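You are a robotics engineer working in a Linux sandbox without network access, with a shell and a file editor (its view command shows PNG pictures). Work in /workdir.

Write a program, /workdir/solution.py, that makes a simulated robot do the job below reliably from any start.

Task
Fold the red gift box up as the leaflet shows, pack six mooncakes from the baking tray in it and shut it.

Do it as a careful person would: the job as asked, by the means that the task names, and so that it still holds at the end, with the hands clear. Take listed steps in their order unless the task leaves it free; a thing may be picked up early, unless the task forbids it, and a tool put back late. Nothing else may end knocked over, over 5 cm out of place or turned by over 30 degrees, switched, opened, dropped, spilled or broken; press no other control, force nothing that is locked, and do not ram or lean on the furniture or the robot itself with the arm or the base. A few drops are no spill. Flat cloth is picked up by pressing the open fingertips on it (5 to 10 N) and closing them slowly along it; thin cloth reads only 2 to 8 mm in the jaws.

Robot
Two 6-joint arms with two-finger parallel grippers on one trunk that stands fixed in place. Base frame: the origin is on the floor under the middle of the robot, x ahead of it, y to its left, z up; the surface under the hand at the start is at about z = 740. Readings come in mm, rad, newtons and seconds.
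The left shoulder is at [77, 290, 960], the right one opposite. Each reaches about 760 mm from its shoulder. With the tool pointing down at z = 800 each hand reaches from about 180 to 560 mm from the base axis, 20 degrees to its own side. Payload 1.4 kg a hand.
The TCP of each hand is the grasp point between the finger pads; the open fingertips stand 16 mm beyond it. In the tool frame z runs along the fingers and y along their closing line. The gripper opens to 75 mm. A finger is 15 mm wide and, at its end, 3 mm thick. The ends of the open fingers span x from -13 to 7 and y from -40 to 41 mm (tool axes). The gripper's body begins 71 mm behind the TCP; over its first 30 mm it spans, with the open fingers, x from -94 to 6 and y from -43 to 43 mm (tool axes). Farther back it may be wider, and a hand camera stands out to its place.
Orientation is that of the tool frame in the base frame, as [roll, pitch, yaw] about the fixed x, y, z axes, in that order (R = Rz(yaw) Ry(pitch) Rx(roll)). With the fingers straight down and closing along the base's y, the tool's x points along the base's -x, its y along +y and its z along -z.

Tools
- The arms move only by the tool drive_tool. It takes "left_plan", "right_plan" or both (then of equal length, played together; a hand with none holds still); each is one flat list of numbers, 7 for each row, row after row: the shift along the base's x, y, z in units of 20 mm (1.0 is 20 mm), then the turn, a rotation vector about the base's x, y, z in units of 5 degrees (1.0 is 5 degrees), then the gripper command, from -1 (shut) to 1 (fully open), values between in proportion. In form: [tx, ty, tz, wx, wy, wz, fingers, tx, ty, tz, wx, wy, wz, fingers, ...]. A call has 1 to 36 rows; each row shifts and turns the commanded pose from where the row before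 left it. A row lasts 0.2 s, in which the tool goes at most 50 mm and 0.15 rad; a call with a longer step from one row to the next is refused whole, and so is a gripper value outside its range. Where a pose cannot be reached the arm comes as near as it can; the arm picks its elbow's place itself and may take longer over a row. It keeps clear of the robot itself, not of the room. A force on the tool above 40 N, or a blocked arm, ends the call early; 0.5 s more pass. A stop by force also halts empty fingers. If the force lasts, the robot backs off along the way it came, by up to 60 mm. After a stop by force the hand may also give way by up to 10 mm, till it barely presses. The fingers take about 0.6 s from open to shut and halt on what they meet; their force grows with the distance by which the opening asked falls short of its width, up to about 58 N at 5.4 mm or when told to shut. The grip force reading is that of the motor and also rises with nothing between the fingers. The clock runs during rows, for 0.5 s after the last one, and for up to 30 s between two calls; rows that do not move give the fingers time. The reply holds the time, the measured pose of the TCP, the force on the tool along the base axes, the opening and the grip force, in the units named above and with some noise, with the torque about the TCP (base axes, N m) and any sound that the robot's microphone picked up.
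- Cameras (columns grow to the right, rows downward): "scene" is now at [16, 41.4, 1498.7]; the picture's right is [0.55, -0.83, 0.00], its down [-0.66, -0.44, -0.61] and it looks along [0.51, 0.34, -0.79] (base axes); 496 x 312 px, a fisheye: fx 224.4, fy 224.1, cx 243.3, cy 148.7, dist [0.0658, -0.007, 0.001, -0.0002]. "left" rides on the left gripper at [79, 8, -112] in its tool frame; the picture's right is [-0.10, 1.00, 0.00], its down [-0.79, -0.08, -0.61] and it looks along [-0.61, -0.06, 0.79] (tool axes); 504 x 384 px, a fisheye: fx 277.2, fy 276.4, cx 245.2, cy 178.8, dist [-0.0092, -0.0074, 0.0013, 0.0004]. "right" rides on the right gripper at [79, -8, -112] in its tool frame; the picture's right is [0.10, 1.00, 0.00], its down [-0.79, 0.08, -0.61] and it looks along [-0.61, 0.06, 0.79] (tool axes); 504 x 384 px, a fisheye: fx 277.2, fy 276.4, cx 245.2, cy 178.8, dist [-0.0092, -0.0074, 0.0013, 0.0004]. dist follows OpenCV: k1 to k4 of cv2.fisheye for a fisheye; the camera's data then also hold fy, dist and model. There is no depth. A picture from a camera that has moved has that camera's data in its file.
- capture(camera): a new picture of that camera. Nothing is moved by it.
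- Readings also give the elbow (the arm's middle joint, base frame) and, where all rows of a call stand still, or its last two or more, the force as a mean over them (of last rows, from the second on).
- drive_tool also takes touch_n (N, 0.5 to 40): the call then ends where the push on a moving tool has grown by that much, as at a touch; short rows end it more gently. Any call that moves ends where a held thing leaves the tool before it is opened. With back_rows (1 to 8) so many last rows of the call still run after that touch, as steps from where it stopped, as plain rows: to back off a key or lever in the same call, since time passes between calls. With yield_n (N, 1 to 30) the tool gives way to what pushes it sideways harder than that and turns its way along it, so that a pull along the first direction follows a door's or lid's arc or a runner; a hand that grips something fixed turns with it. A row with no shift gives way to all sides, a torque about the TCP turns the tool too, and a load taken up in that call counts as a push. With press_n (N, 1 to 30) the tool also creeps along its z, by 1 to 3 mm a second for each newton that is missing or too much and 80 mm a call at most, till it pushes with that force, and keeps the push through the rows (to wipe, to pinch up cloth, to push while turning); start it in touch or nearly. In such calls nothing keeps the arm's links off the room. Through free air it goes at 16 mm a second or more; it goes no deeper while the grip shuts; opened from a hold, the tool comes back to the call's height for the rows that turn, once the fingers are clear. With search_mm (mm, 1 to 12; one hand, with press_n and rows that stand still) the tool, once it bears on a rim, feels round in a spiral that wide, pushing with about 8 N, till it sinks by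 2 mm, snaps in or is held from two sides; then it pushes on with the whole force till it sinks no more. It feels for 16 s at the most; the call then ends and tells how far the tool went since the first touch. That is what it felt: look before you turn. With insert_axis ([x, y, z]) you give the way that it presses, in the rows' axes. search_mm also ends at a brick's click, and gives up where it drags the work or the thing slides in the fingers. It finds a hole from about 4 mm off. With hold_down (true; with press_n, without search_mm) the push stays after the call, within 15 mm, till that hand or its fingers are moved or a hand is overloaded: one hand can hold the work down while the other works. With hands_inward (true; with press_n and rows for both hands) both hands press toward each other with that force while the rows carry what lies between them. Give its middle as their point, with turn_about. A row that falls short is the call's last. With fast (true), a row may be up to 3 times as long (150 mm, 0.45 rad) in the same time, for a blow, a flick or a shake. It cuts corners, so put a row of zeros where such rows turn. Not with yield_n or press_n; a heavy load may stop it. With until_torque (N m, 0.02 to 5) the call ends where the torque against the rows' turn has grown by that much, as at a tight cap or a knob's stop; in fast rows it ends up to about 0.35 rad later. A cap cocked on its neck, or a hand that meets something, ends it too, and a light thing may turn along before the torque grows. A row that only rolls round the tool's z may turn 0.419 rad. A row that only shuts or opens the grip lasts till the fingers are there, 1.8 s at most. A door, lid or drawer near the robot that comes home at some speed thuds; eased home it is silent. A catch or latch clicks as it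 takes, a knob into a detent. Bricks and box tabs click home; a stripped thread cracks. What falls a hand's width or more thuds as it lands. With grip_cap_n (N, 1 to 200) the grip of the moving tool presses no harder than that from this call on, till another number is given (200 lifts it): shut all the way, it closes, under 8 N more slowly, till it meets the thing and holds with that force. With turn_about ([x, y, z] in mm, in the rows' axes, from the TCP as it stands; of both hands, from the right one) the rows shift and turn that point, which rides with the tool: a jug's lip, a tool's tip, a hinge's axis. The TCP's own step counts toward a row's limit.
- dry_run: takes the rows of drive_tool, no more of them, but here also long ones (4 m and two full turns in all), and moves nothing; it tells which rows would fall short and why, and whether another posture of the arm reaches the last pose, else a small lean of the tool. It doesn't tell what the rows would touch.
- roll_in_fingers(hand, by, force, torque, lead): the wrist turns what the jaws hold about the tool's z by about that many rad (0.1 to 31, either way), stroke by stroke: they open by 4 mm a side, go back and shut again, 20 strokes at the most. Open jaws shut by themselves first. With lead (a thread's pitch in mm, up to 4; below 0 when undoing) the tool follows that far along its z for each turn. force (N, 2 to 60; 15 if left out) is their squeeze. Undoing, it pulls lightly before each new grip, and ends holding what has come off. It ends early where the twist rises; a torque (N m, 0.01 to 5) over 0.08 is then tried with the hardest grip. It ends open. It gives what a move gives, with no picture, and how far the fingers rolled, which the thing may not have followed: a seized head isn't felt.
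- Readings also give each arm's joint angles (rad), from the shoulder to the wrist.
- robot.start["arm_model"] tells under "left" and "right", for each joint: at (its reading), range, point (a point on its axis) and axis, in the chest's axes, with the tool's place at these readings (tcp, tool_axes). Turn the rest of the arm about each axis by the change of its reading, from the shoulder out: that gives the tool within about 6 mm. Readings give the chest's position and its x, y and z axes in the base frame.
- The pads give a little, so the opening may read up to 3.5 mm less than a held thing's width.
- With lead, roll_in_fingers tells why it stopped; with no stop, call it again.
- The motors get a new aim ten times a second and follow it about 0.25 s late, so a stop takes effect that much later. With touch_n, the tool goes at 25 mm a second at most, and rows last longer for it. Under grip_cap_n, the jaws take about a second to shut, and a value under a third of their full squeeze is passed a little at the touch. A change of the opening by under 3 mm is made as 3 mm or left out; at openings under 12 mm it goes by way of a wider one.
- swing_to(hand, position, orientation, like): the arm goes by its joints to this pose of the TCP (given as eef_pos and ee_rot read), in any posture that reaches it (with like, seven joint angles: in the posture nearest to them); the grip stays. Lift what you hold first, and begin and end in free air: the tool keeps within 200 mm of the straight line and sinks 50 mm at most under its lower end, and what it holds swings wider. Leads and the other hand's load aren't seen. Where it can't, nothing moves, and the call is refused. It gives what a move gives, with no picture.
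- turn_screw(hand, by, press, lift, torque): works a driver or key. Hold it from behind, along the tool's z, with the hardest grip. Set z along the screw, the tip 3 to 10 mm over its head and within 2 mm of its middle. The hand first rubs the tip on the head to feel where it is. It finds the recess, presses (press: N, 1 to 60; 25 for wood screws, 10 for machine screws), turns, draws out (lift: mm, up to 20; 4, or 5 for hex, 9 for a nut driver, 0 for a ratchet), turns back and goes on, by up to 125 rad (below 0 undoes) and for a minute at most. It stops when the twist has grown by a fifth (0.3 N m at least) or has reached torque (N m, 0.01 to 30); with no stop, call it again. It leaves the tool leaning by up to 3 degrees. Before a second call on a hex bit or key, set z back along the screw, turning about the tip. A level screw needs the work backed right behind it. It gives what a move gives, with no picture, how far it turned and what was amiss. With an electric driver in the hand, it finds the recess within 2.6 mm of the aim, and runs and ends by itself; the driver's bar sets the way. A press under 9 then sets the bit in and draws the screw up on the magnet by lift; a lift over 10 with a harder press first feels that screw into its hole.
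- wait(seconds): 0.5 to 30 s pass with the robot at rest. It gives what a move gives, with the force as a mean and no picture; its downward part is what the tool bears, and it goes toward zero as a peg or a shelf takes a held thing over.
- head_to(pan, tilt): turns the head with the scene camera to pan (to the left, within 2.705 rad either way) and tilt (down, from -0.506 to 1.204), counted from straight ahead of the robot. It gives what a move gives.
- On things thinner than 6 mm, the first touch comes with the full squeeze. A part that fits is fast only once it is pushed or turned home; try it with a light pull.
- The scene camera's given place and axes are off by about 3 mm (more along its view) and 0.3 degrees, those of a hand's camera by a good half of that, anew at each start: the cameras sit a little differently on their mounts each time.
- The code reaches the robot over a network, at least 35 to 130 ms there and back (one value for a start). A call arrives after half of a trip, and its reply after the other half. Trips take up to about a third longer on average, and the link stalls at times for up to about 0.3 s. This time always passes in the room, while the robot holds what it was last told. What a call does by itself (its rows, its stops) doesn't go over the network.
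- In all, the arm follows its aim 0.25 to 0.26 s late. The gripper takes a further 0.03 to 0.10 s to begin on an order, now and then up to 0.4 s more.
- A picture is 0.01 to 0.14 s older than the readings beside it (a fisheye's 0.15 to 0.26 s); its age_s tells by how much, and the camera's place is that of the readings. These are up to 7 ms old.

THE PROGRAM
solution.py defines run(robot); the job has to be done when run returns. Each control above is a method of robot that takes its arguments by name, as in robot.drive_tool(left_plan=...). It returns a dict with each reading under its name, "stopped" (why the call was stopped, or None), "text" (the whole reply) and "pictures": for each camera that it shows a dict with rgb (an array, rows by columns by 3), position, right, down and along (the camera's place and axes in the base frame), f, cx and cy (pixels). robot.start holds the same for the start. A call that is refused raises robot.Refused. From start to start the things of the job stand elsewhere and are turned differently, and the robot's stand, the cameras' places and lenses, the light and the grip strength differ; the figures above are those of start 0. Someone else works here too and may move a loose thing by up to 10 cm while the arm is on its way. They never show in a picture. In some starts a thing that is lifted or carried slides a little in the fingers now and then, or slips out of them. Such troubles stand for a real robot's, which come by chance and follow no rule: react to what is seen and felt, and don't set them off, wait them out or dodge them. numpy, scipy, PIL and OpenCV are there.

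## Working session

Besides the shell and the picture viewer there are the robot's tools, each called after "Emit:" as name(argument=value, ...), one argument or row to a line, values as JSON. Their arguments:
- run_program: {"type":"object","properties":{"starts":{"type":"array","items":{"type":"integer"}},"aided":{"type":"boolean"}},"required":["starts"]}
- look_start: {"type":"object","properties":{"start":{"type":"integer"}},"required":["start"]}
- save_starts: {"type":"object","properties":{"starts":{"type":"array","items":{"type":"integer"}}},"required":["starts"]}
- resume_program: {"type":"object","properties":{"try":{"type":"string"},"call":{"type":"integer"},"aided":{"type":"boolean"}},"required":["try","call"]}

Start 0 reads:
time: 0.0
left_eef_pos: [308.6, 132.9, 952.4]
left_ee_rot: [3.133, 0.011, 3.138]
left_contact_force: [-0.1, 0.2, -0.7]
left_wrist_torque: [0.01, -0.02, 0.03]
left_finger_gap: 75.0
left_grip_force: 0.0
left_joint angles: [0.525, 0.248, 0.0, 1.653, 1.236, 1.583, 0.524]
left_elbow: [133.0, 257.1, 1216.0]
right_eef_pos: [343.6, -194.6, 953.4]
right_ee_rot: [3.128, 0.009, -3.138]
right_contact_force: [-0.1, -1.0, -0.3]
right_wrist_torque: [-0.03, -0.01, 0.03]
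right_finger_gap: 75.0
right_grip_force: 0.1
right_joint angles: [0.305, 0.267, 0.0, 1.625, 1.237, 1.559, 0.304]
right_elbow: [146.1, -272.9, 1215.1]
chest position: [0.3, -0.1, 960.1]
chest axes: [[1.0, 0.0, 0.0], [0.0, 1.0, 0.0], [0.0, 0.0, 1.0]]
head pan, tilt: [0.588, 0.918]
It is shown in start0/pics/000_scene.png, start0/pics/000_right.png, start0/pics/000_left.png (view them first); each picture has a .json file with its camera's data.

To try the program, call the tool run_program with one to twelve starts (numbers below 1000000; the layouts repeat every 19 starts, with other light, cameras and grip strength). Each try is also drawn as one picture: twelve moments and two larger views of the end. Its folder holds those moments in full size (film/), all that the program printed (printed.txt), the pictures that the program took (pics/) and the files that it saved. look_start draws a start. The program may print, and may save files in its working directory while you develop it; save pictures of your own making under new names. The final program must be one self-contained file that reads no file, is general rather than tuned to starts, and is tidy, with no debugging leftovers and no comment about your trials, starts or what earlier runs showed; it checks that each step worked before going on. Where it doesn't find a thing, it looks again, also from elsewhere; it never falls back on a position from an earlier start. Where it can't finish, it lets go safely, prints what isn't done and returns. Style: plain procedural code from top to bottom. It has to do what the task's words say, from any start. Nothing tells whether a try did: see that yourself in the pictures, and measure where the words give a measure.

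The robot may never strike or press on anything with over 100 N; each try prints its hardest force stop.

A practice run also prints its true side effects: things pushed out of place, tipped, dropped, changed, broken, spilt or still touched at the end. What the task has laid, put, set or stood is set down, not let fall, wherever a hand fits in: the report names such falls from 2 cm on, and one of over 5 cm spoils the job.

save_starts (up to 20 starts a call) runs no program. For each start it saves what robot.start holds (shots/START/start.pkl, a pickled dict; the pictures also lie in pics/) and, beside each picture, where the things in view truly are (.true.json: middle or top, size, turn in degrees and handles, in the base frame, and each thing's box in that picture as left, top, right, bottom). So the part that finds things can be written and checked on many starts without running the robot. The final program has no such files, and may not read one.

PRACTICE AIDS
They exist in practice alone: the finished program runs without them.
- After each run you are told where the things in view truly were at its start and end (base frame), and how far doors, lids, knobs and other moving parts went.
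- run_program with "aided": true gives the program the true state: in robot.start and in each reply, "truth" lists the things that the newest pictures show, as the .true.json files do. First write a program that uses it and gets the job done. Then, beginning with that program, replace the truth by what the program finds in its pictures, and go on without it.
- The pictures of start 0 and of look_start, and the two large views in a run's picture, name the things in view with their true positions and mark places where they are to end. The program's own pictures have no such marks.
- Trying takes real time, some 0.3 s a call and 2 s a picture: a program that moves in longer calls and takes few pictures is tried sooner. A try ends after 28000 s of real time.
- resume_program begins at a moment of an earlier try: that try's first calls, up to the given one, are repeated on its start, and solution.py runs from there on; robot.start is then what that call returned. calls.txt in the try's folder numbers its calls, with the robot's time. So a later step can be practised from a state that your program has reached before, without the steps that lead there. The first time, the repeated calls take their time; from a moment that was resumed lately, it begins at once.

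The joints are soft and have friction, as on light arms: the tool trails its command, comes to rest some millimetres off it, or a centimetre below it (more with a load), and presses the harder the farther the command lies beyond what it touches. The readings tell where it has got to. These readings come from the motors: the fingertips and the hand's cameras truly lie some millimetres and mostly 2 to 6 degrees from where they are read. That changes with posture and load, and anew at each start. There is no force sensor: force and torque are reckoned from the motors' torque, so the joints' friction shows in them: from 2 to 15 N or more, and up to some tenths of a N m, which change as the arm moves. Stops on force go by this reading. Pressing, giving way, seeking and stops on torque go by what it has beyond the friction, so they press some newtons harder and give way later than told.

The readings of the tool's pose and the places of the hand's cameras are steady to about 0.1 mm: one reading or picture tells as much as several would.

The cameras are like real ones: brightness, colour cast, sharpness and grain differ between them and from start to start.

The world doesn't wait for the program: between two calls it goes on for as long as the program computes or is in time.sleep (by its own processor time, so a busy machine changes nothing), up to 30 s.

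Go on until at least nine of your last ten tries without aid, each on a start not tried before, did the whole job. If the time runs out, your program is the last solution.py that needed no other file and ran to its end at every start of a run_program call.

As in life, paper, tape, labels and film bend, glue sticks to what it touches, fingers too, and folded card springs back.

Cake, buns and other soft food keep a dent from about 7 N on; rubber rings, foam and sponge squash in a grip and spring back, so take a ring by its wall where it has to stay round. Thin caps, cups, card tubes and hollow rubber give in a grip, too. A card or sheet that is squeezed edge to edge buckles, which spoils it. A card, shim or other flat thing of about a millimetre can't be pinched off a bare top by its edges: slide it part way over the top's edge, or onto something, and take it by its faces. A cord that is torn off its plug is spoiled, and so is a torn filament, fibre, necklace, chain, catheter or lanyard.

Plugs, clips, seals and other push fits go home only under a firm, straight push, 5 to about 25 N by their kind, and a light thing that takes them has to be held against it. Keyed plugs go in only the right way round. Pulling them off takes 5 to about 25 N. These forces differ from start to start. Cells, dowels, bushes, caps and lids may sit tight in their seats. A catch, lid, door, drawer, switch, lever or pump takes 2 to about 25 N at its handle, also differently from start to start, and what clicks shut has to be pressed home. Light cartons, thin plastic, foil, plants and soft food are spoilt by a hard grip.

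```bash
cd /workdir; ls -laR . | head -50; cat start0/pics/*.json; nproc; free -g; python3 -V
```

```text
.:
total 16
drwxr-xr-x  4 agent agent 4096 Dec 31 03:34 .
drwxr-xr-x 22 root  root  4096 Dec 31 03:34 ..
drwxr-xr-x  2 agent agent 4096 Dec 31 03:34 pics
drwxr-xr-x  3 agent agent 4096 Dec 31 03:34 start0

./pics:
total 8
drwxr-xr-x 2 agent agent 4096 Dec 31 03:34 .
drwxr-xr-x 4 agent agent 4096 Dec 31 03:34 ..

./start0:
total 12
drwxr-xr-x 3 agent agent 4096 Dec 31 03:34 .
drwxr-xr-x 4 agent agent 4096 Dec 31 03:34 ..
drwxr-xr-x 2 agent agent 4096 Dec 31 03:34 pics

./start0/pics:
total 856
drwxr-xr-x 2 agent agent   4096 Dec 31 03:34 .
drwxr-xr-x 3 agent agent   4096 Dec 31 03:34 ..
-rw-r--r-- 1 agent agent    272 Jan  1  1970 000_left.json
-rw-r--r-- 1 agent agent 307952 Jan  1  1970 000_left.png
-rw-r--r-- 1 agent agent    273 Jan  1  1970 000_right.json
-rw-r--r-- 1 agent agent 309660 Jan  1  1970 000_right.png
-rw-r--r-- 1 agent agent    269 Jan  1  1970 000_scene.json
-rw-r--r-- 1 agent agent 232168 Jan  1  1970 000_scene.png
{"position": [228.6, 139.5, 1063.9], "right": [0.1003, 0.9949, 0.0103], "down": [0.7806, -0.085, 0.6192], "along": [0.617, -0.0542, -0.7851], "f": 277.2, "cx": 245.2, "cy": 178.8, "fy": 276.4, "dist": [-0.0092, -0.0074, 0.0013, 0.0004], "model": "fisheye", "age_s": 0.162}{"position": [263.4, -204.9, 1065.4], "right": [-0.1004, 0.9949, 0.0139], "down": [0.7817, 0.0702, 0.6196], "along": [0.6154, 0.073, -0.7848], "f": 277.2, "cx": 245.2, "cy": 178.8, "fy": 276.4, "dist": [-0.0092, -0.0074, 0.0013, 0.0004], "model": "fisheye", "age_s": 0.224}{"position": [16.0, 41.4, 1498.7], "right": [0.5549, -0.8319, 0.0], "down": [-0.6608, -0.4408, -0.6075], "along": [0.5054, 0.3371, -0.7943], "f": 224.4, "cx": 243.3, "cy": 148.7, "fy": 224.1, "dist": [0.0658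, -0.007, 0.001, -0.0002], "model": "fisheye", "age_s": 0.207}2
               total        used        free      shared  buff/cache   available
Mem:               3           0           3           0           0           3
Swap:              0           0           0
Python 3.13.15
```

View /workdir/start0/pics/000_scene.png

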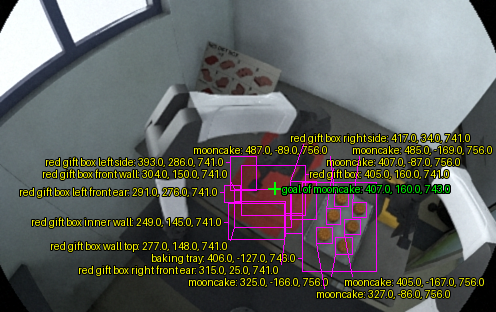

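View /workdir/start0/pics/000_left.png

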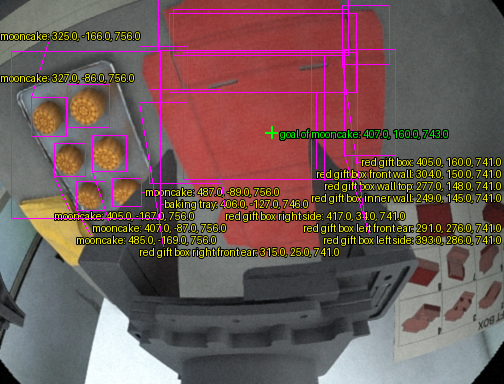

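View /workdir/start0/pics/000_right.png

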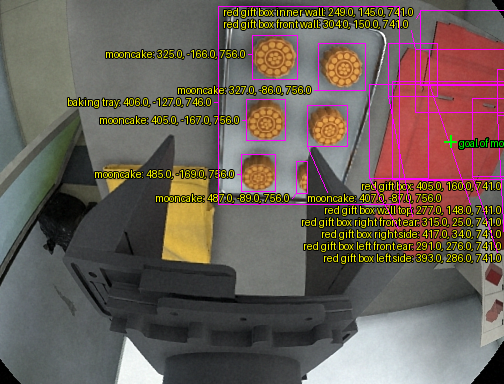

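Emit:
save_starts(
  starts=[0,1,2,3,4,5,6,7,8,9,10,11,12,13,14,15,16,17,18],
)

```text
shots/0: start.pkl, pics/000_scene.true.json, pics/000_right.true.json, pics/000_left.true.json
shots/1: start.pkl, pics/000_scene.true.json, pics/000_right.true.json, pics/000_left.true.json
shots/2: start.pkl, pics/000_scene.true.json, pics/000_right.true.json, pics/000_left.true.json
shots/3: start.pkl, pics/000_scene.true.json, pics/000_right.true.json, pics/000_left.true.json
shots/4: start.pkl, pics/000_scene.true.json, pics/000_right.true.json, pics/000_left.true.json
shots/5: start.pkl, pics/000_scene.true.json, pics/000_right.true.json, pics/000_left.true.json
shots/6: start.pkl, pics/000_scene.true.json, pics/000_right.true.json, pics/000_left.true.json
shots/7: start.pkl, pics/000_scene.true.json, pics/000_right.true.json, pics/000_left.true.json
shots/8: start.pkl, pics/000_scene.true.json, pics/000_right.true.json, pics/000_left.true.json
shots/9: start.pkl, pics/000_scene.true.json, pics/000_right.true.json, pics/000_left.true.json
shots/10: start.pkl, pics/000_scene.true.json, pics/000_right.true.json, pics/000_left.true.json
shots/11: start.pkl, pics/000_scene.true.json, pics/000_right.true.json, pics/000_left.true.json
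shots/12: start.pkl, pics/000_scene.true.json, pics/000_right.true.json, pics/000_left.true.json
shots/13: start.pkl, pics/000_scene.true.json, pics/000_right.true.json, pics/000_left.true.json
shots/14: start.pkl, pics/000_scene.true.json, pics/000_right.true.json, pics/000_left.true.json
shots/15: start.pkl, pics/000_scene.true.json, pics/000_right.true.json, pics/000_left.true.json
shots/16: start.pkl, pics/000_scene.true.json, pics/000_right.true.json, pics/000_left.true.json
shots/17: start.pkl, pics/000_scene.true.json, pics/000_right.true.json, pics/000_left.true.json
shots/18: start.pkl, pics/000_scene.true.json, pics/000_right.true.json, pics/000_left.true.json
```

```bash
cd /workdir; ls -R shots | head -30; cat shots/0/pics/*scene*.true.json; python3 -c "
import pickle
d=pickle.load(open('shots/0/start.pkl','rb'))
for k,v in d.items():
    if k!='pictures': print(k,v)
print({k:(list(v.keys())) for k,v in d['pictures'].items()})
"; pip list 2>/dev/null
```

```text
shots:
0
1
10
11
12
13
14
15
16
17
18
2
3
4
5
6
7
8
9

shots/0:
pics
start.pkl

shots/0/pics:
000_left.json
000_left.png
000_left.true.json
000_right.json
{"time_s": 0.0, "things": [{"name": "red gift box", "centre": [405.0, 160.0, 741.0], "size": [203.0, 153.0, 3.0], "yaw": -85.0, "tilt": 0, "foot_top_z": [740.0, 743.0], "box": [241, 165, 305, 215]}, {"name": "mooncake", "centre": [405.0, -167.0, 756.0], "size": [49.0, 49.0, 25.0], "yaw": 140.0, "tilt": 0, "foot_top_z": [744.0, 769.0], "box": [344, 219, 360, 234]}, {"name": "red gift box inside", "top": [407.0, 160.0, 743.0], "size": [176.0, 116.0], "yaw": -85.0}, {"name": "mooncake", "centre": [325.0, -166.0, 756.0], "size": [49.0, 49.0, 25.0], "yaw": 106.0, "tilt": 0, "foot_top_z": [744.0, 769.0], "box": [335, 237, 352, 254]}, {"name": "mooncake",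 "centre": [327.0, -86.0, 756.0], "size": [49.0, 49.0, 25.0], "yaw": 89.0, "tilt": 0, "foot_top_z": [744.0, 769.0], "box": [316, 227, 332, 243]}, {"name": "mooncake", "centre": [407.0, -87.0, 756.0], "size": [49.0, 49.0, 25.0], "yaw": 123.0, "tilt": 0, "foot_top_z": [744.0, 769.0], "box": [326, 208, 340, 224]}, {"name": "mooncake", "centre": [485.0, -169.0, 756.0], "size": [49.0, 49.0, 25.0], "yaw": 174.0, "tilt": 0, "foot_top_z": [744.0, 769.0], "box": [352, 202, 366, 217]}, {"name": "mooncake", "centre": [487.0, -89.0, 756.0], "size": [49.0, 49.0, 25.0], "yaw": 157.0, "tilt": 0, "foot_top_z": [744.0, 769.0], "box": [334, 192, 348, 206]}, {"name": "red gift box front wall", "centre": [304.0, 150.0, 741.0], "moves": "turns", "axis": [-0.09, 1.0, 0.0], "pivot": [329.0, 153.0, 741.0], "now": -0.0, "shut_open": [90.0, 0.0], "box": [234, 189, 291, 227]}, {"name": "red gift box wall top", "centre": [277.0, 148.0, 741.0], "moves": "turns", "axis": [-0.09, 1.0, 0.0], "pivot": [280.0, 148.0, 741.0], "now": -0.0, "shut_open": [90.0, 0.0], "box": [234, 201, 285, 227]}, {"name": "red gift box inner wall", "centre": [249.0, 145.0, 741.0], "handles": [[233.0, 144.0, 741.0]], "moves": "turns", "axis": [-0.09, 1.0, 0.0], "pivot": [273.0, 148.0, 741.0], "now": -0.0, "shut_open": [90.0, 0.0], "box": [228, 203, 284, 239]}, {"name": "baking tray", "centre": [406.0, -127.0, 746.0], "size": [190.0, 270.0, 12.0], "yaw": -91.0, "tilt": 0, "foot_top_z": [740.0, 752.0], "box": [302, 182, 376, 271]}, {"name": "red gift box right front ear", "centre": [315.0, 25.0, 741.0], "handles": [[292.0, 27.0, 741.0]], "moves": "turns", "axis": [-0.09, 1.0, 0.0], "pivot": [344.0, 27.0, 741.0], "now": -0.0, "shut_open": [90.0, 0.0], "box": [285, 213, 302, 233]}, {"name": "red gift box right side", "centre": [417.0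, 34.0, 741.0], "moves": "turns", "axis": [-1.0, -0.09, 0.0], "pivot": [415.0, 59.0, 741.0], "now": 0.0, "shut_open": [90.0, 0.0], "box": [290, 181, 316, 219]}, {"name": "red gift box left front ear", "centre": [291.0, 276.0, 741.0], "handles": [[270.0, 264.0, 741.0]], "moves": "turns", "axis": [-0.09, 1.0, 0.0], "pivot": [320.0, 279.0, 741.0], "now": -0.0, "shut_open": [90.0, 0.0], "box": [224, 185, 240, 202]}, {"name": "red gift box left side", "centre": [393.0, 286.0, 741.0], "moves": "turns", "axis": [1.0, 0.09, 0.0], "pivot": [396.0, 261.0, 741.0], "now": 0.0, "shut_open": [90.0, 0.0], "box": [230, 156, 256, 190]}]}stopped None
text time: 0.0
left_eef_pos: [308.6, 132.9, 952.4]
left_ee_rot: [3.133, 0.011, 3.138]
left_contact_force: [-0.1, 0.2, -0.7]
left_wrist_torque: [0.01, -0.02, 0.03]
left_finger_gap: 75.0
left_grip_force: 0.0
left_joint angles: [0.525, 0.248, 0.0, 1.653, 1.236, 1.583, 0.524]
left_elbow: [133.0, 257.1, 1216.0]
right_eef_pos: [343.6, -194.6, 953.4]
right_ee_rot: [3.128, 0.009, -3.138]
right_contact_force: [-0.1, -1.0, -0.3]
right_wrist_torque: [-0.03, -0.01, 0.03]
right_finger_gap: 75.0
right_grip_force: 0.1
right_joint angles: [0.305, 0.267, 0.0, 1.625, 1.237, 1.559, 0.304]
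right_elbow: [146.1, -272.9, 1215.1]
chest position: [0.3, -0.1, 960.1]
chest axes: [[1.0, 0.0, 0.0], [0.0, 1.0, 0.0], [0.0, 0.0, 1.0]]
head pan, tilt: [0.588, 0.918]
time 0.0
left_eef_pos [308.6, 132.9, 952.4]
left_ee_rot [3.133, 0.011, 3.138]
left_contact_force [-0.1, 0.2, -0.7]
left_wrist_torque [0.01, -0.02, 0.03]
left_finger_gap 75.0
left_grip_force 0.0
left_joint angles [0.525, 0.248, 0.0, 1.653, 1.236, 1.583, 0.524]
left_elbow [133.0, 257.1, 1216.0]
right_eef_pos [343.6, -194.6, 953.4]
right_ee_rot [3.128, 0.009, -3.138]
right_contact_force [-0.1, -1.0, -0.3]
right_wrist_torque [-0.03, -0.01, 0.03]
right_finger_gap 75.0
right_grip_force 0.1
right_joint angles [0.305, 0.267, 0.0, 1.625, 1.237, 1.559, 0.304]
right_elbow [146.1, -272.9, 1215.1]
chest position [0.3, -0.1, 960.1]
chest axes [[1.0, 0.0, 0.0], [0.0, 1.0, 0.0], [0.0, 0.0, 1.0]]
head pan, tilt [0.588, 0.918]
arm_model {'left': {'at': [0.52604, 0.24801, 0.0, 1.65318, 1.23639, 1.58389, 0.52308], 'range': [[-2.58309, 3.01942], [-1.53589, 2.05949], [0.0, 0.0], [0.03491, 3.05433], [-1.53589, 1.53589], [0.03491, 3.10669], [-2.05949, 2.05949]], 'point': [[60.0, 300.0, -40.9], [77.3, 289.9, 0.0], [77.3, 289.9, 0.0], [133.3, 257.4, 255.9], [350.6, 131.3, 233.2], [385.0, 111.3, 159.3], [351.2, 131.5, 123.9]], 'axis': [[0.0, 0.0, -1.0], [0.5021, 0.8648, 0.0], [0.0, 0.0, 0.0], [0.5021, 0.8648, 0.0], [0.5021, 0.8648, 0.0], [0.8648, -0.5021, 0.0039], [-0.0099, -0.0093, 0.9999]], 'slides': [False, False, False, False, False, False, False], 'tcp': [308.5, 132.8, -7.6], 'tool_axes': [[-0.9999, 0.0029, -0.0099], [0.0028, 1.0, 0.0093], [0.0099, 0.0093, -0.9999]]}, 'right': {'at': [0.30578, 0.26791, 0.0, 1.62438, 1.23674, 1.55928, 0.30316], 'range': [[-2.58309, 3.01942], [-1.53589, 2.05949], [0.0, 0.0], [0.03491, 3.05433], [-1.53589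, 1.53589], [0.03491, 3.10669], [-2.05949, 2.05949]], 'point': [[60.0, -300.0, -40.9], [79.1, -294.0, 0.0], [79.1, -294.0, 0.0], [145.7, -272.9, 254.6], [385.4, -197.2, 234.1], [424.0, -185.1, 160.6], [386.6, -196.4, 124.8]], 'axis': [[0.0, 0.0, 1.0], [-0.3011, 0.9536, 0.0], [0.0, 0.0, 0.0], [-0.3011, 0.9536, 0.0], [-0.3011, 0.9536, 0.0], [-0.9535, -0.3011, -0.0125], [0.0085, 0.0147, -0.9999]], 'slides': [False, False, False, False, False, False, False], 'tcp': [343.7, -194.6, -6.6], 'tool_axes': [[-1.0, -0.0028, -0.0085], [-0.0029, 0.9999, 0.0147], [0.0085, 0.0147, -0.9999]]}}
{'scene': ['position', 'right', 'down', 'along', 'f', 'cx', 'cy', 'fy', 'dist', 'model', 'age_s', 'rgb'], 'right': ['position', 'right', 'down', 'along', 'f', 'cx', 'cy', 'fy', 'dist', 'model', 'age_s', 'rgb'], 'left': ['position', 'right', 'down', 'along', 'f', 'cx', 'cy', 'fy', 'dist', 'model', 'age_s', 'rgb']}
```

```bash
cd /workdir; mkdir -p tmp; cat > tmp/mont.py <<'E'
import pickle,sys,numpy as np,cv2
def load(s): return pickle.load(open(f'/workdir/shots/{s}/start.pkl','rb'))
for cam in ['scene','left','right']:
    ims=[]
    for s in range(19):
        im=load(s)['pictures'][cam]['rgb'][:,:,::-1].copy()
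        cv2.putText(im,str(s),(5,25),0,0.8,(0,255,255),2)
        ims.append(cv2.resize(im,(496,312 if cam=='scene' else 378)))
    ims.append(ims[0]*0)
    cv2.imwrite(f'/workdir/tmp/m_{cam}.png',np.vstack([np.hstack(ims[i*4:i*4+4]) for i in range(5)]))
d=load(0)
for cam in ['scene','left','right']:
    cv2.imwrite(f'/workdir/tmp/s0_{cam}.png',cv2.resize(d['pictures'][cam]['rgb'][:,:,::-1],None,fx=3,fy=3,interpolation=cv2.INTER_CUBIC))
E
python3 tmp/mont.py; python3 - <<'E'
import json
for s in range(19):
    seen={}
    for c in ['scene','left','right']:
        for t in json.load(open(f'/workdir/shots/{s}/pics/000_{c}.true.json'))['things']:
            if t['name']=='mooncake': seen[('m',tuple(t['centre']))]=t
            else: seen[t['name']]=t
    b=seen['red gift box'];tr=seen['baking tray']
    print(s,b['centre'],b['size'],b['yaw'],'tray',tr['centre'],tr['size'],tr['yaw'],sum(1 for k in seen if k[0]=='m'),[t['size'] for k,t in seen.items() if k[0]=='m'][0],[k for k in seen if k[0]!='m' and not k.startswith('red') ], len(seen))
E
python3 -c "import cv2,scipy,numpy,PIL;print(cv2.__version__,scipy.__version__,numpy.__version__)"; python3 -c "import matplotlib"; python3 -c "import mujoco"; python3 -c "import numba"; which gcc
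```

```text
0 [405.0, 160.0, 741.0] [203.0, 153.0, 3.0] -85.0 tray [406.0, -127.0, 746.0] [190.0, 270.0, 12.0] -91.0 6 [49.0, 49.0, 25.0] ['baking tray'] 16
4.12.0 1.16.1 2.3.5Traceback (most recent call last):
  File "<stdin>", line 8, in <module>
KeyError: 'baking tray'
Traceback (most recent call last):
  File "<string>", line 1, in <module>
    import matplotlib
ModuleNotFoundError: No module named 'matplotlib'
Traceback (most recent call last):
  File "<string>", line 1, in <module>
    import numba
ModuleNotFoundError: No module named 'numba'
which: no gcc in (/usr/local/sbin:/usr/local/bin:/usr/sbin:/usr/bin:/sbin:/bin)
```

View /workdir/tmp/m_scene.png

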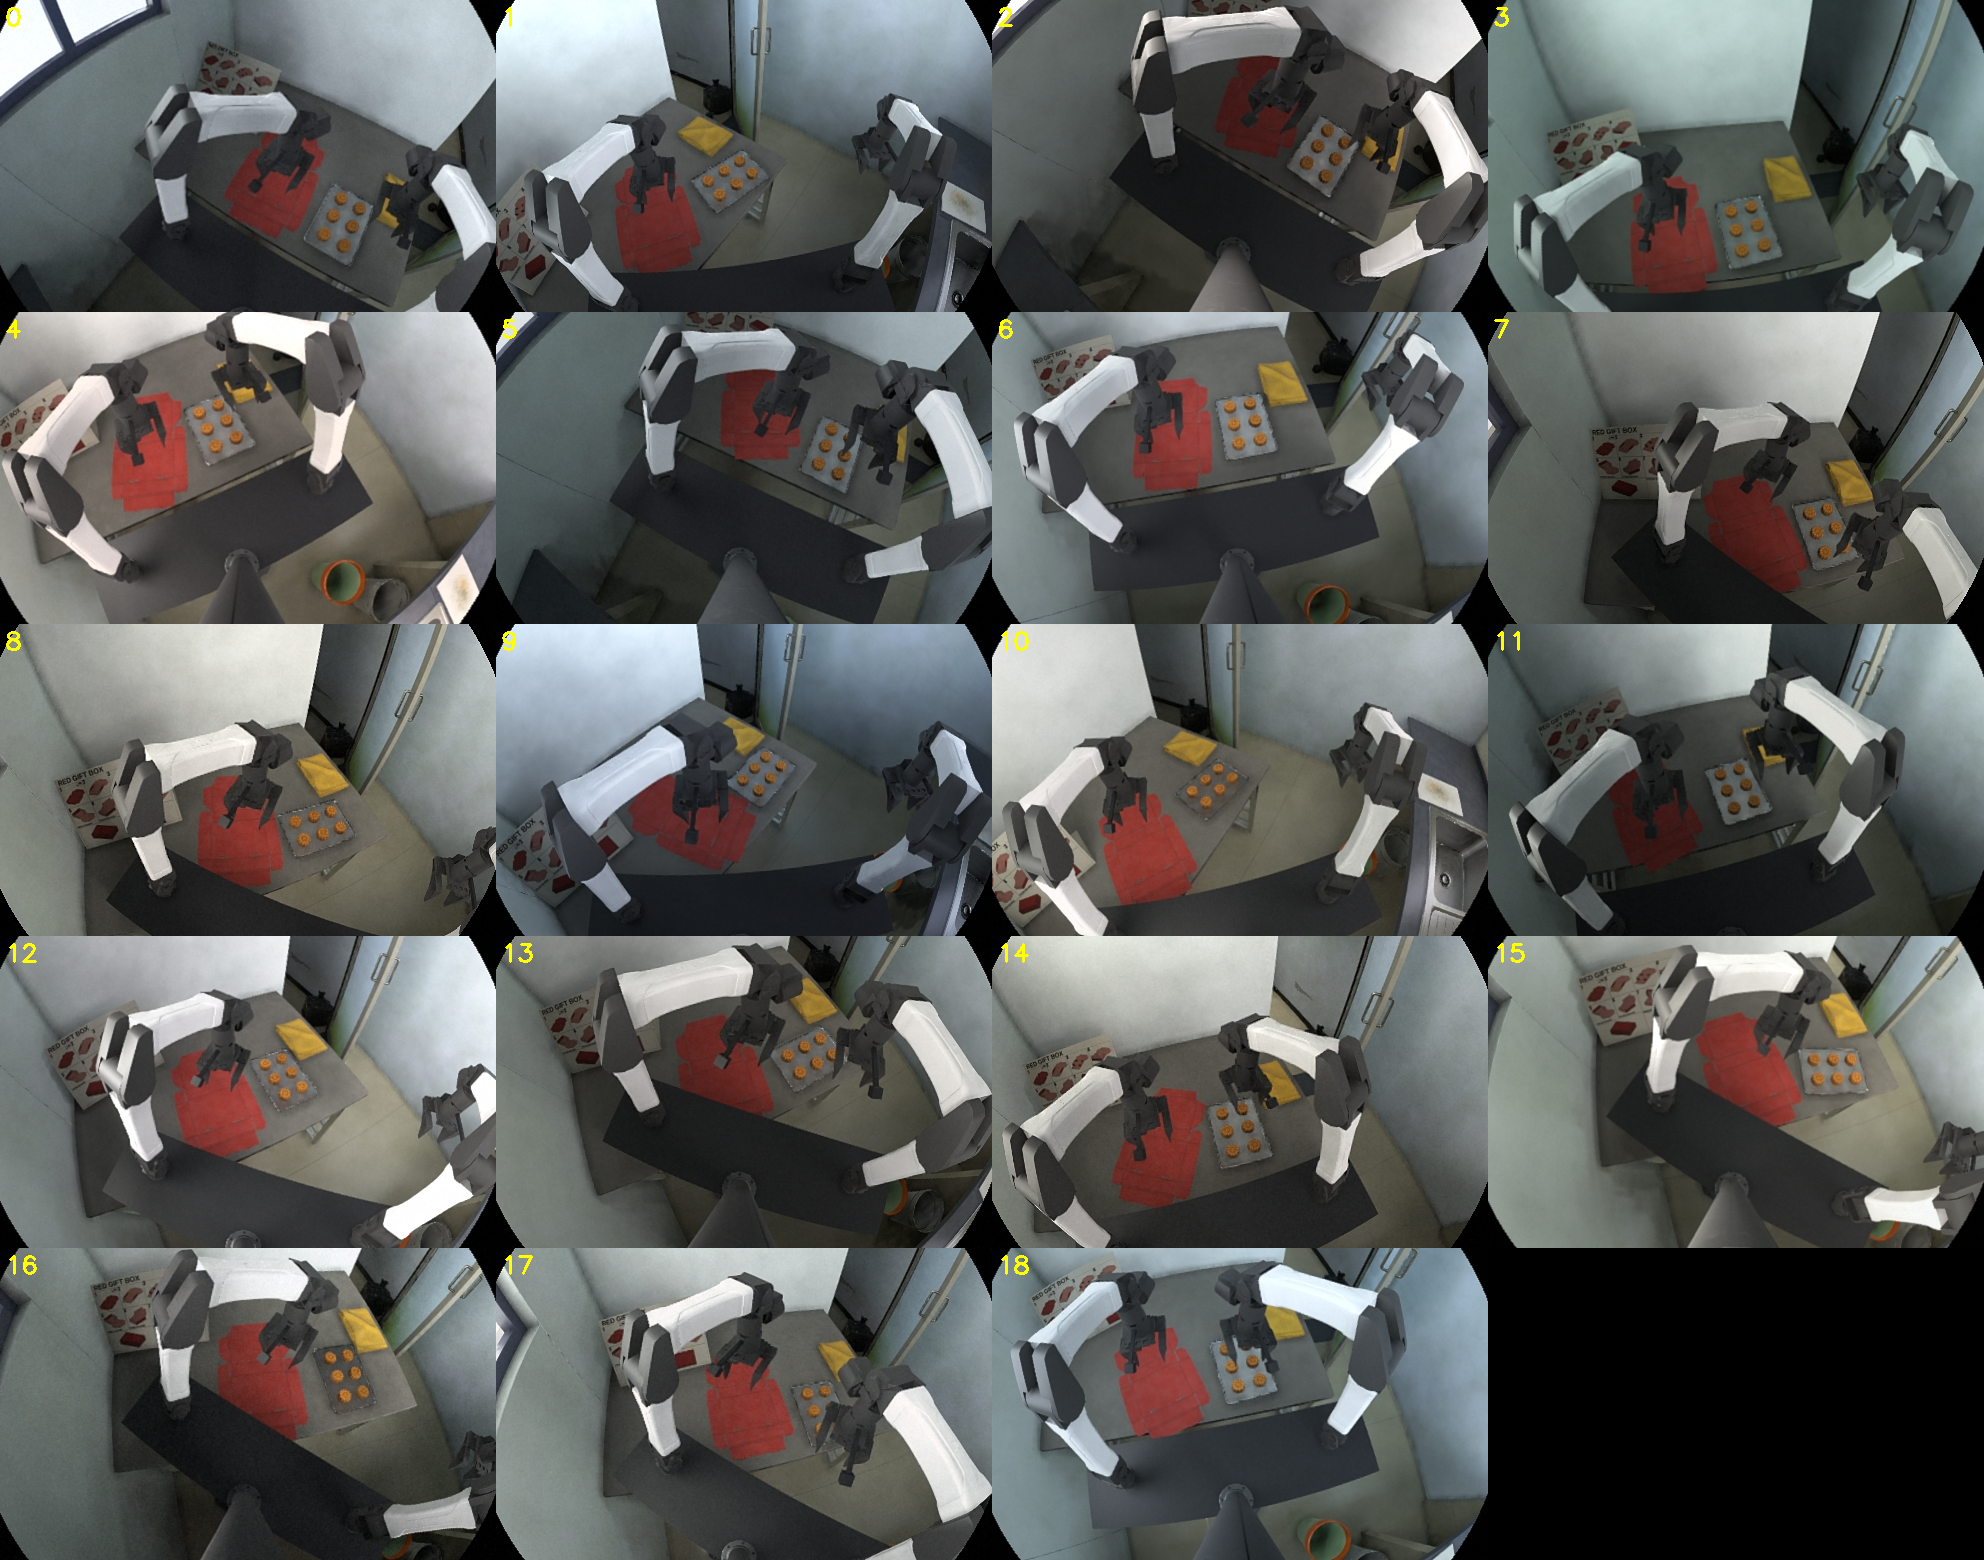

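View /workdir/tmp/s0_left.png

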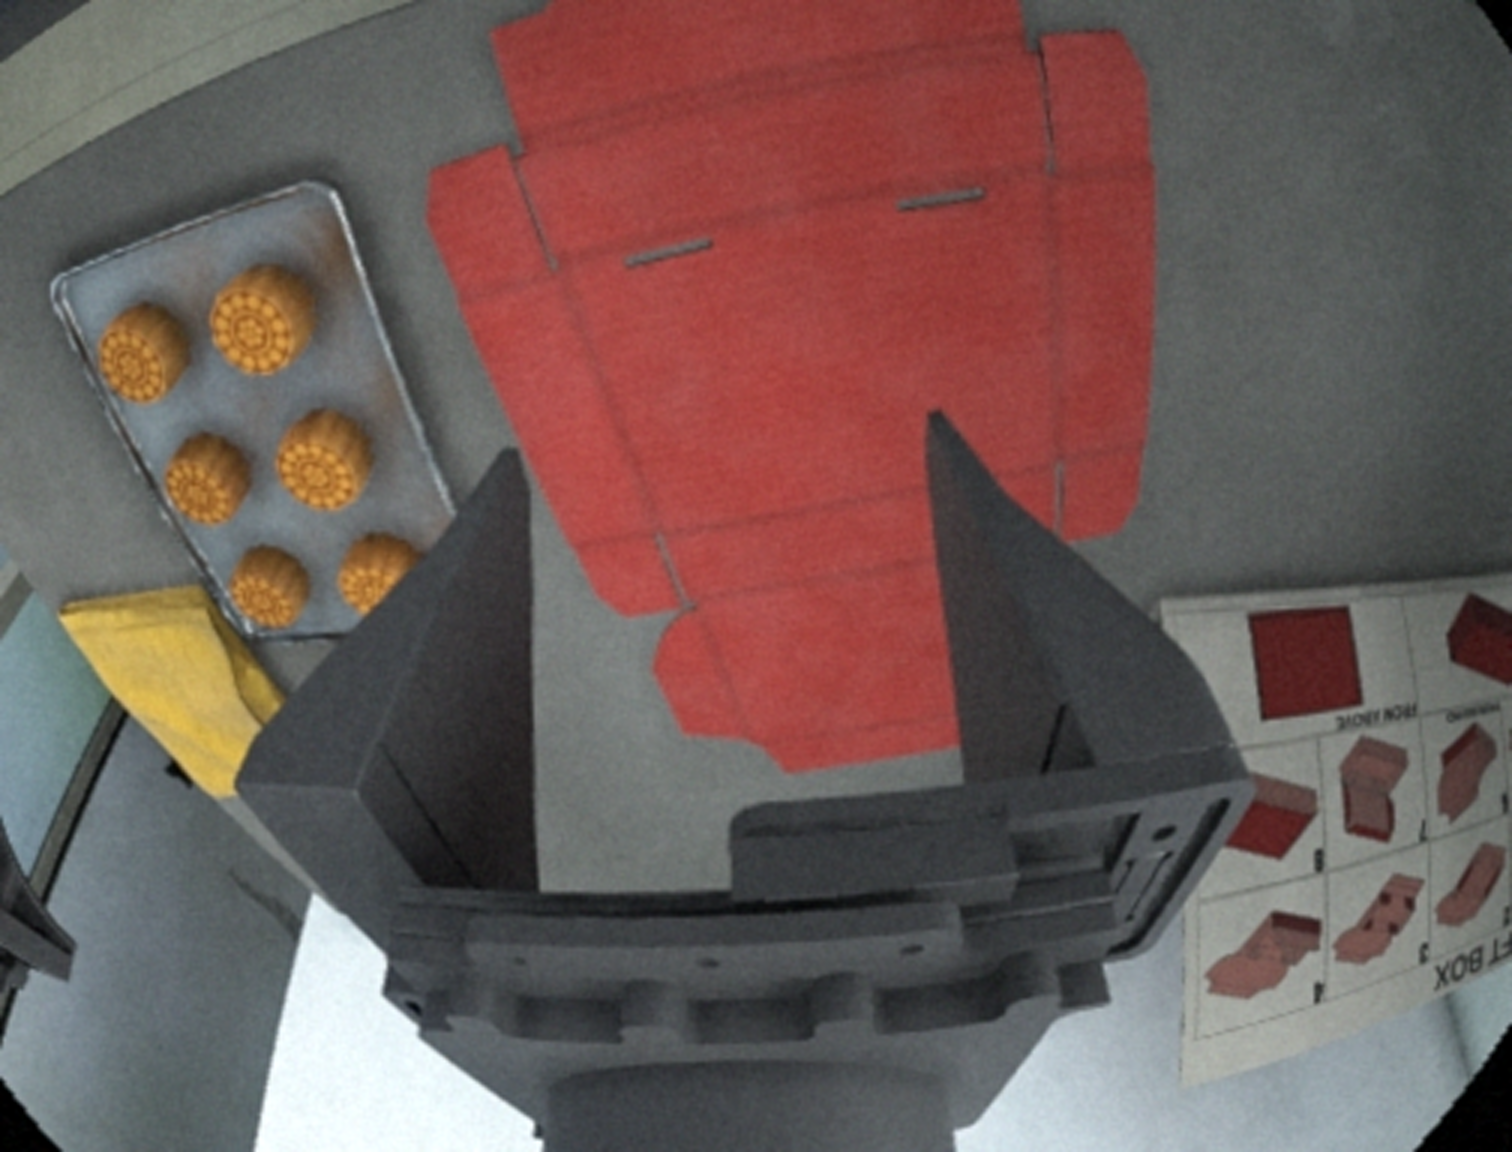

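```bash
cd /workdir; cat > tmp/geo.py <<'E'
import numpy as np, cv2, json, pickle
from scipy.spatial.transform import Rotation as Rot
def axes(c): return np.array([c['right'],c['down'],c['along']],float)
def project(c,P):
    q=(np.asarray(P,float)-np.array(c['position']))@axes(c).T
    r=np.hypot(q[...,0],q[...,1])+1e-9
    th=np.arctan2(r,q[...,2]); k=c['dist']
    d=th*(1+k[0]*th**2+k[1]*th**4+k[2]*th**6+k[3]*th**8)
    return np.stack([c['cx']+c['f']*d*q[...,0]/r,c['cy']+c['fy']*d*q[...,1]/r],-1)
def rays(c,uv):
    uv=np.asarray(uv,float)
    x=(uv[...,0]-c['cx'])/c['f'];y=(uv[...,1]-c['cy'])/c['fy']
    d=np.hypot(x,y)+1e-9;th=d.copy();k=c['dist']
    for _ in range(12): th=d/(1+k[0]*th**2+k[1]*th**4+k[2]*th**6+k[3]*th**8)
    return np.stack([np.sin(th)*x/d,np.sin(th)*y/d,np.cos(th)],-1)@axes(c)
def onplane(c,uv,z):
    r=rays(c,uv);p=np.array(c['position'])
    return p+r*((z-p[2])/r[...,2])[...,None]
def tri(obs):
    A=np.zeros((3,3));b=np.zeros(3)
    for c,uv in obs:
        r=rays(c,uv);M=np.eye(3)-np.outer(r,r);A+=M;b+=M@np.array(c['position'])
    return np.linalg.solve(A,b)
def load(s): return pickle.load(open(f'/workdir/shots/{s}/start.pkl','rb'))
def loadpic(path):
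    c=json.load(open(path[:-4]+'.json')); c['rgb']=cv2.imread(path)[:,:,::-1].copy(); return c
def warp(c,P):
    uv=project(c,P).astype(np.float32)
    return cv2.remap(c['rgb'],uv[...,0],uv[...,1],cv2.INTER_CUBIC)
E
cd tmp; python3 - <<'E'
from geo import *
d=load(0)['pictures']
print(tri([(d['scene'],(280,70)),(d['left'],(1185/3,1085/3))]))
print(onplane(d['left'],np.array([[1160/3,600/3],[1510/3,578/3]]),742))
E
```

```text
[778.64684412 370.9284197  978.9448471 ]
[[556.09455368 360.3898759  742.        ]
 [589.93707444 722.85415128 742.        ]]
```

```bash
cd /workdir; cat > solution.py <<'E'
import numpy as np
from scipy.spatial.transform import Rotation as Rot
def show(r):
    print(r['text']); print('keys',list(r.keys()), list(r.get('pictures',{}).keys())); print('--')
def run(robot):
    s=robot.start
    # left hand: up and toward the leaflet
    n=12
    w=Rot.from_euler('z',45,degrees=True)*Rot.from_euler('y',-30,degrees=True)
    rv=w.as_rotvec(degrees=True)/5/n
    row=[140/20/n,250/20/n,-20/20/n,*rv,-1]
    rr=[-50/20/n,-200/20/n,50/20/n,0,0,0,1]
    r=robot.drive_tool(left_plan=row*n,right_plan=rr*n); show(r)
    r=robot.capture(camera='left'); show(r)
    r=robot.drive_tool(left_plan=[0,0,0,0,0,0,1]*4); show(r)
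    r=robot.capture(camera='left'); show(r)
    r=robot.drive_tool(left_plan=[0.3,0.5,0.5,0,0,0,1]*6); show(r)
    r=robot.capture(camera='left'); show(r)
    r=robot.head_to(pan=0.3,tilt=1.05); show(r)
    r=robot.capture(camera='scene'); show(r)
    r=robot.dry_run(left_plan=[30,0,0,0,0,0,1]); show(r)
    r=robot.wait(seconds=0.5); show(r)
E
```

```text
(no output)
```

Emit:
run_program(
  starts=[0],
  aided=true,
)

```text
start 0: the program ran to its end; ended at 9 s after 10 calls; force stops 0; side effects: none; picture: runs/002_start0/film.png
truly, at the start (base frame, mm): red gift box middle [405.0, 160.0, 741.0], turned -85.0 degrees; mooncake middle [405.0, -167.0, 756.0], turned 140.0 degrees; red gift box inside top [407.0, 160.0, 743.0], turned -85.0 degrees; mooncake middle [325.0, -166.0, 756.0], turned 106.0 degrees; mooncake middle [327.0, -86.0, 756.0], turned 89.0 degrees; mooncake middle [407.0, -87.0, 756.0], turned 123.0 degrees; mooncake middle [485.0, -169.0, 756.0], turned 174.0 degrees; mooncake middle [487.0, -89.0, 756.0], turned 157.0 degrees; red gift box front wall middle [304.0, 150.0, 741.0], turned to -0.0 degrees (shut 90.0, open 0.0); red gift box wall top middle [277.0, 148.0, 741.0], turned to -0.0 degrees (shut 90.0, open 0.0); red gift box inner wall middle [249.0, 145.0, 741.0], turned to -0.0 degrees (shut 90.0, open 0.0); baking tray middle [406.0, -127.0, 746.0], turned -91.0 degrees; red gift box right front ear middle [315.0, 25.0, 741.0], turned to -0.0 degrees (shut 90.0, open 0.0); red gift box right side middle [417.0, 34.0, 741.0], turned to 0.0 degrees (shut 90.0, open 0.0); red gift box left front ear middle [291.0, 276.0, 741.0], turned to -0.0 degrees (shut 90.0, open 0.0); red gift box left side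 middle [393.0, 286.0, 741.0], turned to 0.0 degrees (shut 90.0, open 0.0)
truly, at the end (base frame, mm): red gift box middle [405.0, 160.0, 741.0], turned -85.0 degrees; mooncake middle [405.0, -167.0, 756.0], turned 140.0 degrees; red gift box inside top [407.0, 160.0, 743.0], turned -85.0 degrees; mooncake middle [325.0, -166.0, 756.0], turned 106.0 degrees; mooncake middle [327.0, -86.0, 756.0], turned 89.0 degrees; mooncake middle [407.0, -87.0, 756.0], turned 123.0 degrees; mooncake middle [485.0, -169.0, 756.0], turned 174.0 degrees; mooncake middle [487.0, -89.0, 756.0], turned 157.0 degrees; gift box leaflet middle [698.0, 548.0, 873.0], turned -96.0 degrees; red gift box left back ear middle [494.0, 295.0, 741.0], turned to 0.0 degrees (shut 90.0, open 0.0); red gift box left side middle [393.0, 286.0, 741.0], turned to 0.0 degrees (shut 90.0, open 0.0); red gift box left lid wing middle [594.0, 294.0, 741.0], turned to 0.0 degrees (shut 90.0, open 0.0); red gift box left front ear middle [291.0, 276.0, 741.0], turned to -0.0 degrees (shut 90.0, open 0.0); red gift box back wall middle [506.0, 169.0, 741.0], turned to -0.0 degrees (shut 90.0, open 0.0); baking tray middle [406.0, -127.0, 746.0], turned -91.0 degrees; red gift box lid middle [602.0, 178.0, 741.0], turned to 0.0 degrees (shut 90.0, open 0.0)
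truly, parts that move: red gift box front wall turns from 90 (shut) to 0 (open) degrees: -0 at the start, -0 to -0 on the way, -0 at the end; red gift box wall top turns from 90 (shut) to 0 (open) degrees: -0 at the start, -0 to -0 on the way, -0 at the end; red gift box inner wall turns from 90 (shut) to 0 (open) degrees: -0 at the start, -0 to -0 on the way, -0 at the end; red gift box right front ear turns from 90 (shut) to 0 (open) degrees: -0 at the start, -0 to -0 on the way, -0 at the end; red gift box right side turns from 90 (shut) to 0 (open) degrees: 0 at the start, 0 to 0 on the way, 0 at the end; red gift box left front ear turns from 90 (shut) to 0 (open) degrees: -0 at the start, -0 to -0 on the way, -0 at the end; red gift box left side turns from 90 (shut) to 0 (open) degrees: 0 at the start, 0 to 0 on the way, 0 at the end; red gift box left back ear turns from 90 (shut) to 0 (open) degrees: 0 at the start, 0 to 0 on the way, 0 at the end
35, 1.845, 0.459]
left_elbow: [174.9, 331.1, 1205.2]
right_eef_pos: [294.5, -395.4, 999.6]
right_ee_rot: [3.138, -0.002, -3.141]
right_contact_force: [0.6, 0.0, -0.9]
right_wrist_torque: [-0.07, -0.03, -0.02]
right_finger_gap: 75.0
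right_grip_force: 0.0
right_joint angles: [-0.332, 0.089, 0.0, 1.656, 1.401, 1.567, -0.332]
right_elbow: [101.2, -313.9, 1222.9]
chest position: [0.3, -0.1, 960.1]
chest axes: [[1.0, 0.0, 0.0], [0.0, 1.0, 0.0], [0.0, 0.0, 1.0]]
head pan, tilt: [0.298, 1.052]
keys ['stopped', 'text', 'time', 'left_eef_pos', 'left_ee_rot', 'left_contact_force', 'left_wrist_torque', 'left_finger_gap', 'left_grip_force', 'left_joint angles', 'left_elbow', 'right_eef_pos', 'right_ee_rot', 'right_contact_force', 'right_wrist_torque', 'right_finger_gap', 'right_grip_force', 'right_joint angles', 'right_elbow', 'chest position', 'chest axes', 'head pan, tilt', 'truth', 'pictures'] []
--
taken
keys ['stopped', 'text', 'taken', 'truth', 'pictures'] ['scene']
--
left hand would fall short: row 1 (row 1: the arm can't take that pose from this posture; short by 509.0 mm and 0.0 rad; no clear posture reaches the last pose from here)
keys ['stopped', 'text', 'left hand would fall short', 'truth', 'pictures'] []
--
time: 9.3
left_eef_pos: [483.9, 442.2, 994.9]
left_ee_rot: [3.128, 0.546, -2.354]
left_contact_force: [-3.0, -0.6, -0.6]
left_mean force: [-3.03, -1.3, -1.59]
left_wrist_torque: [0.06, -0.03, 0.04]
left_finger_gap: 74.8
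left_grip_force: 0.1
left_joint angles: [-0.265, 0.387, 0.0, 1.34, 0.935, 1.845, 0.459]
left_elbow: [174.9, 331.1, 1205.2]
right_eef_pos: [294.5, -395.4, 999.6]
right_ee_rot: [3.138, -0.002, 3.14]
right_contact_force: [-0.6, -0.3, -0.8]
right_mean force: [0.23, 0.58, -1.42]
right_wrist_torque: [-0.03, -0.02, -0.03]
right_finger_gap: 75.0
right_grip_force: 0.1
right_joint angles: [-0.332, 0.089, 0.0, 1.656, 1.401, 1.567, -0.332]
right_elbow: [101.2, -313.9, 1222.9]
chest position: [0.3, -0.1, 960.1]
chest axes: [[1.0, 0.0, 0.0], [0.0, 1.0, 0.0], [0.0, 0.0, 1.0]]
head pan, tilt: [0.298, 1.052]
keys ['stopped', 'text', 'time', 'left_eef_pos', 'left_ee_rot', 'left_contact_force', 'left_mean force', 'left_wrist_torque', 'left_finger_gap', 'left_grip_force', 'left_joint angles', 'left_elbow', 'right_eef_pos', 'right_ee_rot', 'right_contact_force', 'right_mean force', 'right_wrist_torque', 'right_finger_gap', 'right_grip_force', 'right_joint angles', 'right_elbow', 'chest position', 'chest axes', 'head pan, tilt', 'truth', 'pictures'] []
--
```

```bash
cd /workdir; ls runs runs/002_start0 runs/002_start0/*/; cat runs/002_start0/calls.txt | cut -c1-200; grep -E "^left_eef|^left_ee_rot|^time|keys" runs/002_start0/printed.txt | cut -c1-80; grep -o "\] \[.*" runs/002_start0/printed.txt
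```

```text
runs:
002_start0

runs/002_start0:
calls.txt
film
film.png
pics
printed.txt
solution.py

runs/002_start0/film/:
00_0s.png
01_0s.png
02_7s.png
03_7s.png
04_7s.png
05_7s.png
06_8s.png
07_8s.png
08_8s.png
09_8s.png
10_9s.png
11_9s.png

runs/002_start0/pics/:
000_left.json
000_left.png
000_right.json
000_right.png
000_scene.json
000_scene.png
002_left.json
002_left.png
004_left.json
004_left.png
007_left.json
007_left.png
009_scene.json
009_scene.png
1 3.0 s drive_tool
2 3.1 s capture
3 4.9 s drive_tool
4 5.0 s capture
5 6.8 s drive_tool
6 6.8 s capture
7 8.1 s head_to
8 8.2 s capture
9 8.2 s dry_run
10 9.3 s wait
time: 3.0
left_eef_pos: [442.5, 378.3, 930.6]
left_ee_rot: [3.124, 0.52, -2.375]
keys ['stopped', 'text', 'time', 'left_eef_pos', 'left_ee_rot', 'left_contact_fo
keys ['stopped', 'text', 'taken', 'truth', 'pictures'] ['left']
time: 4.9
left_eef_pos: [444.8, 379.8, 931.3]
left_ee_rot: [3.129, 0.526, -2.369]
keys ['stopped', 'text', 'time', 'left_eef_pos', 'left_ee_rot', 'left_contact_fo
keys ['stopped', 'text', 'taken', 'truth', 'pictures'] ['left']
time: 6.8
left_eef_pos: [483.8, 442.1, 994.6]
left_ee_rot: [3.128, 0.546, -2.354]
keys ['stopped', 'text', 'time', 'left_eef_pos', 'left_ee_rot', 'left_contact_fo
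keys ['stopped', 'text', 'taken', 'truth', 'pictures'] ['left']
time: 8.1
left_eef_pos: [483.9, 442.2, 994.8]
left_ee_rot: [3.128, 0.546, -2.354]
keys ['stopped', 'text', 'time', 'left_eef_pos', 'left_ee_rot', 'left_contact_fo
keys ['stopped', 'text', 'taken', 'truth', 'pictures'] ['scene']
keys ['stopped', 'text', 'left hand would fall short', 'truth', 'pictures'] []
time: 9.3
left_eef_pos: [483.9, 442.2, 994.9]
left_ee_rot: [3.128, 0.546, -2.354]
keys ['stopped', 'text', 'time', 'left_eef_pos', 'left_ee_rot', 'left_contact_fo
] []
] ['left']
] []
] ['left']
] []
] ['left']
] []
] ['scene']
] []
] []
```

View /workdir/runs/002_start0/film.png

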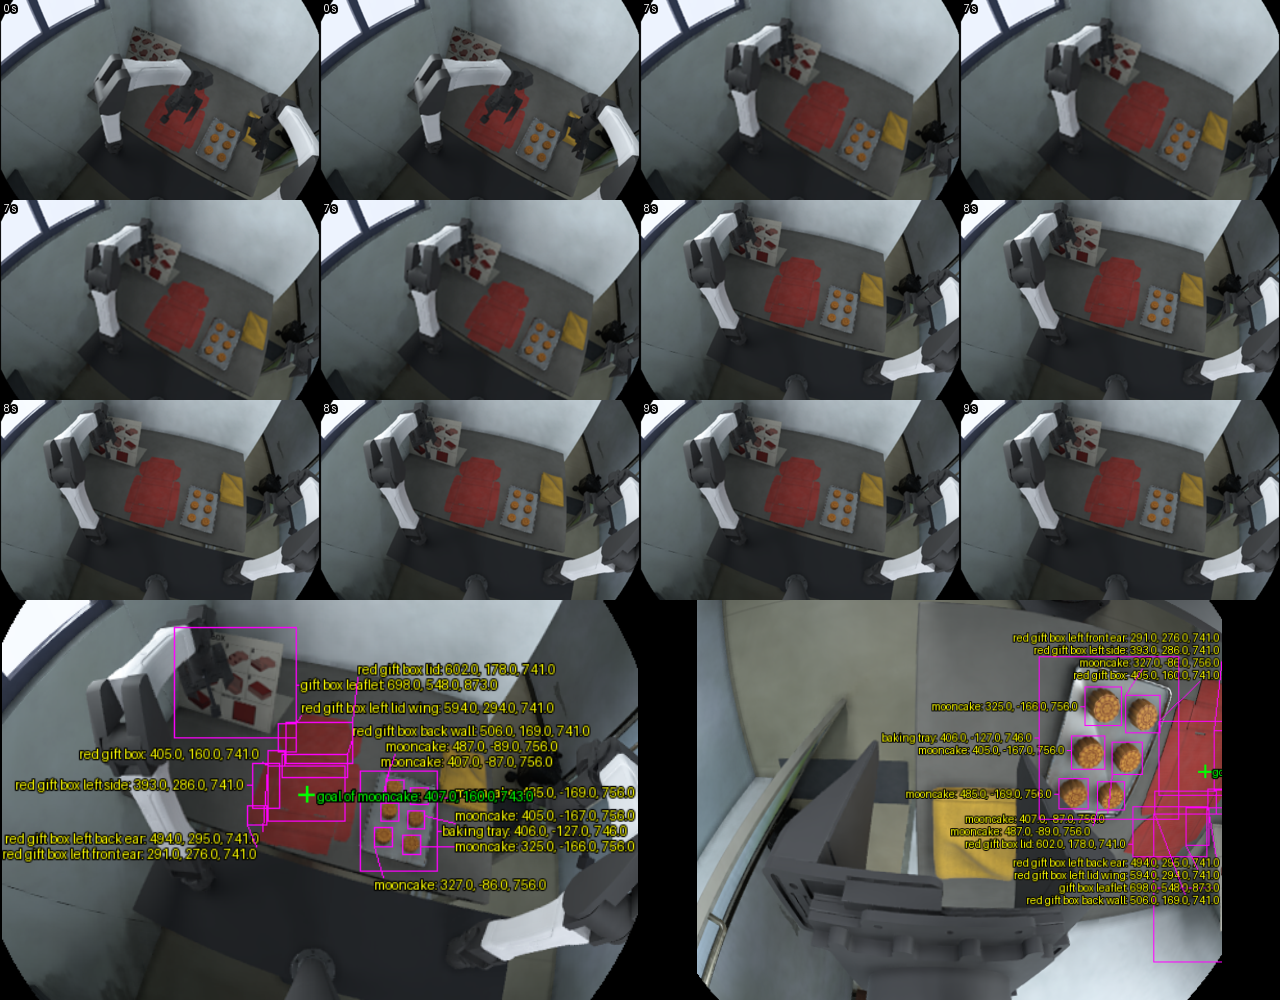

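```bash
cd /workdir/tmp; python3 - <<'E'
from geo import *
ims=[cv2.resize(cv2.rotate(cv2.imread(f'../runs/002_start0/pics/{n}_left.png'),cv2.ROTATE_180),None,fx=2,fy=2,interpolation=cv2.INTER_CUBIC) for n in ['004','007']]
cv2.imwrite('a.png',np.hstack(ims))
E
```

```text
(no output)
```

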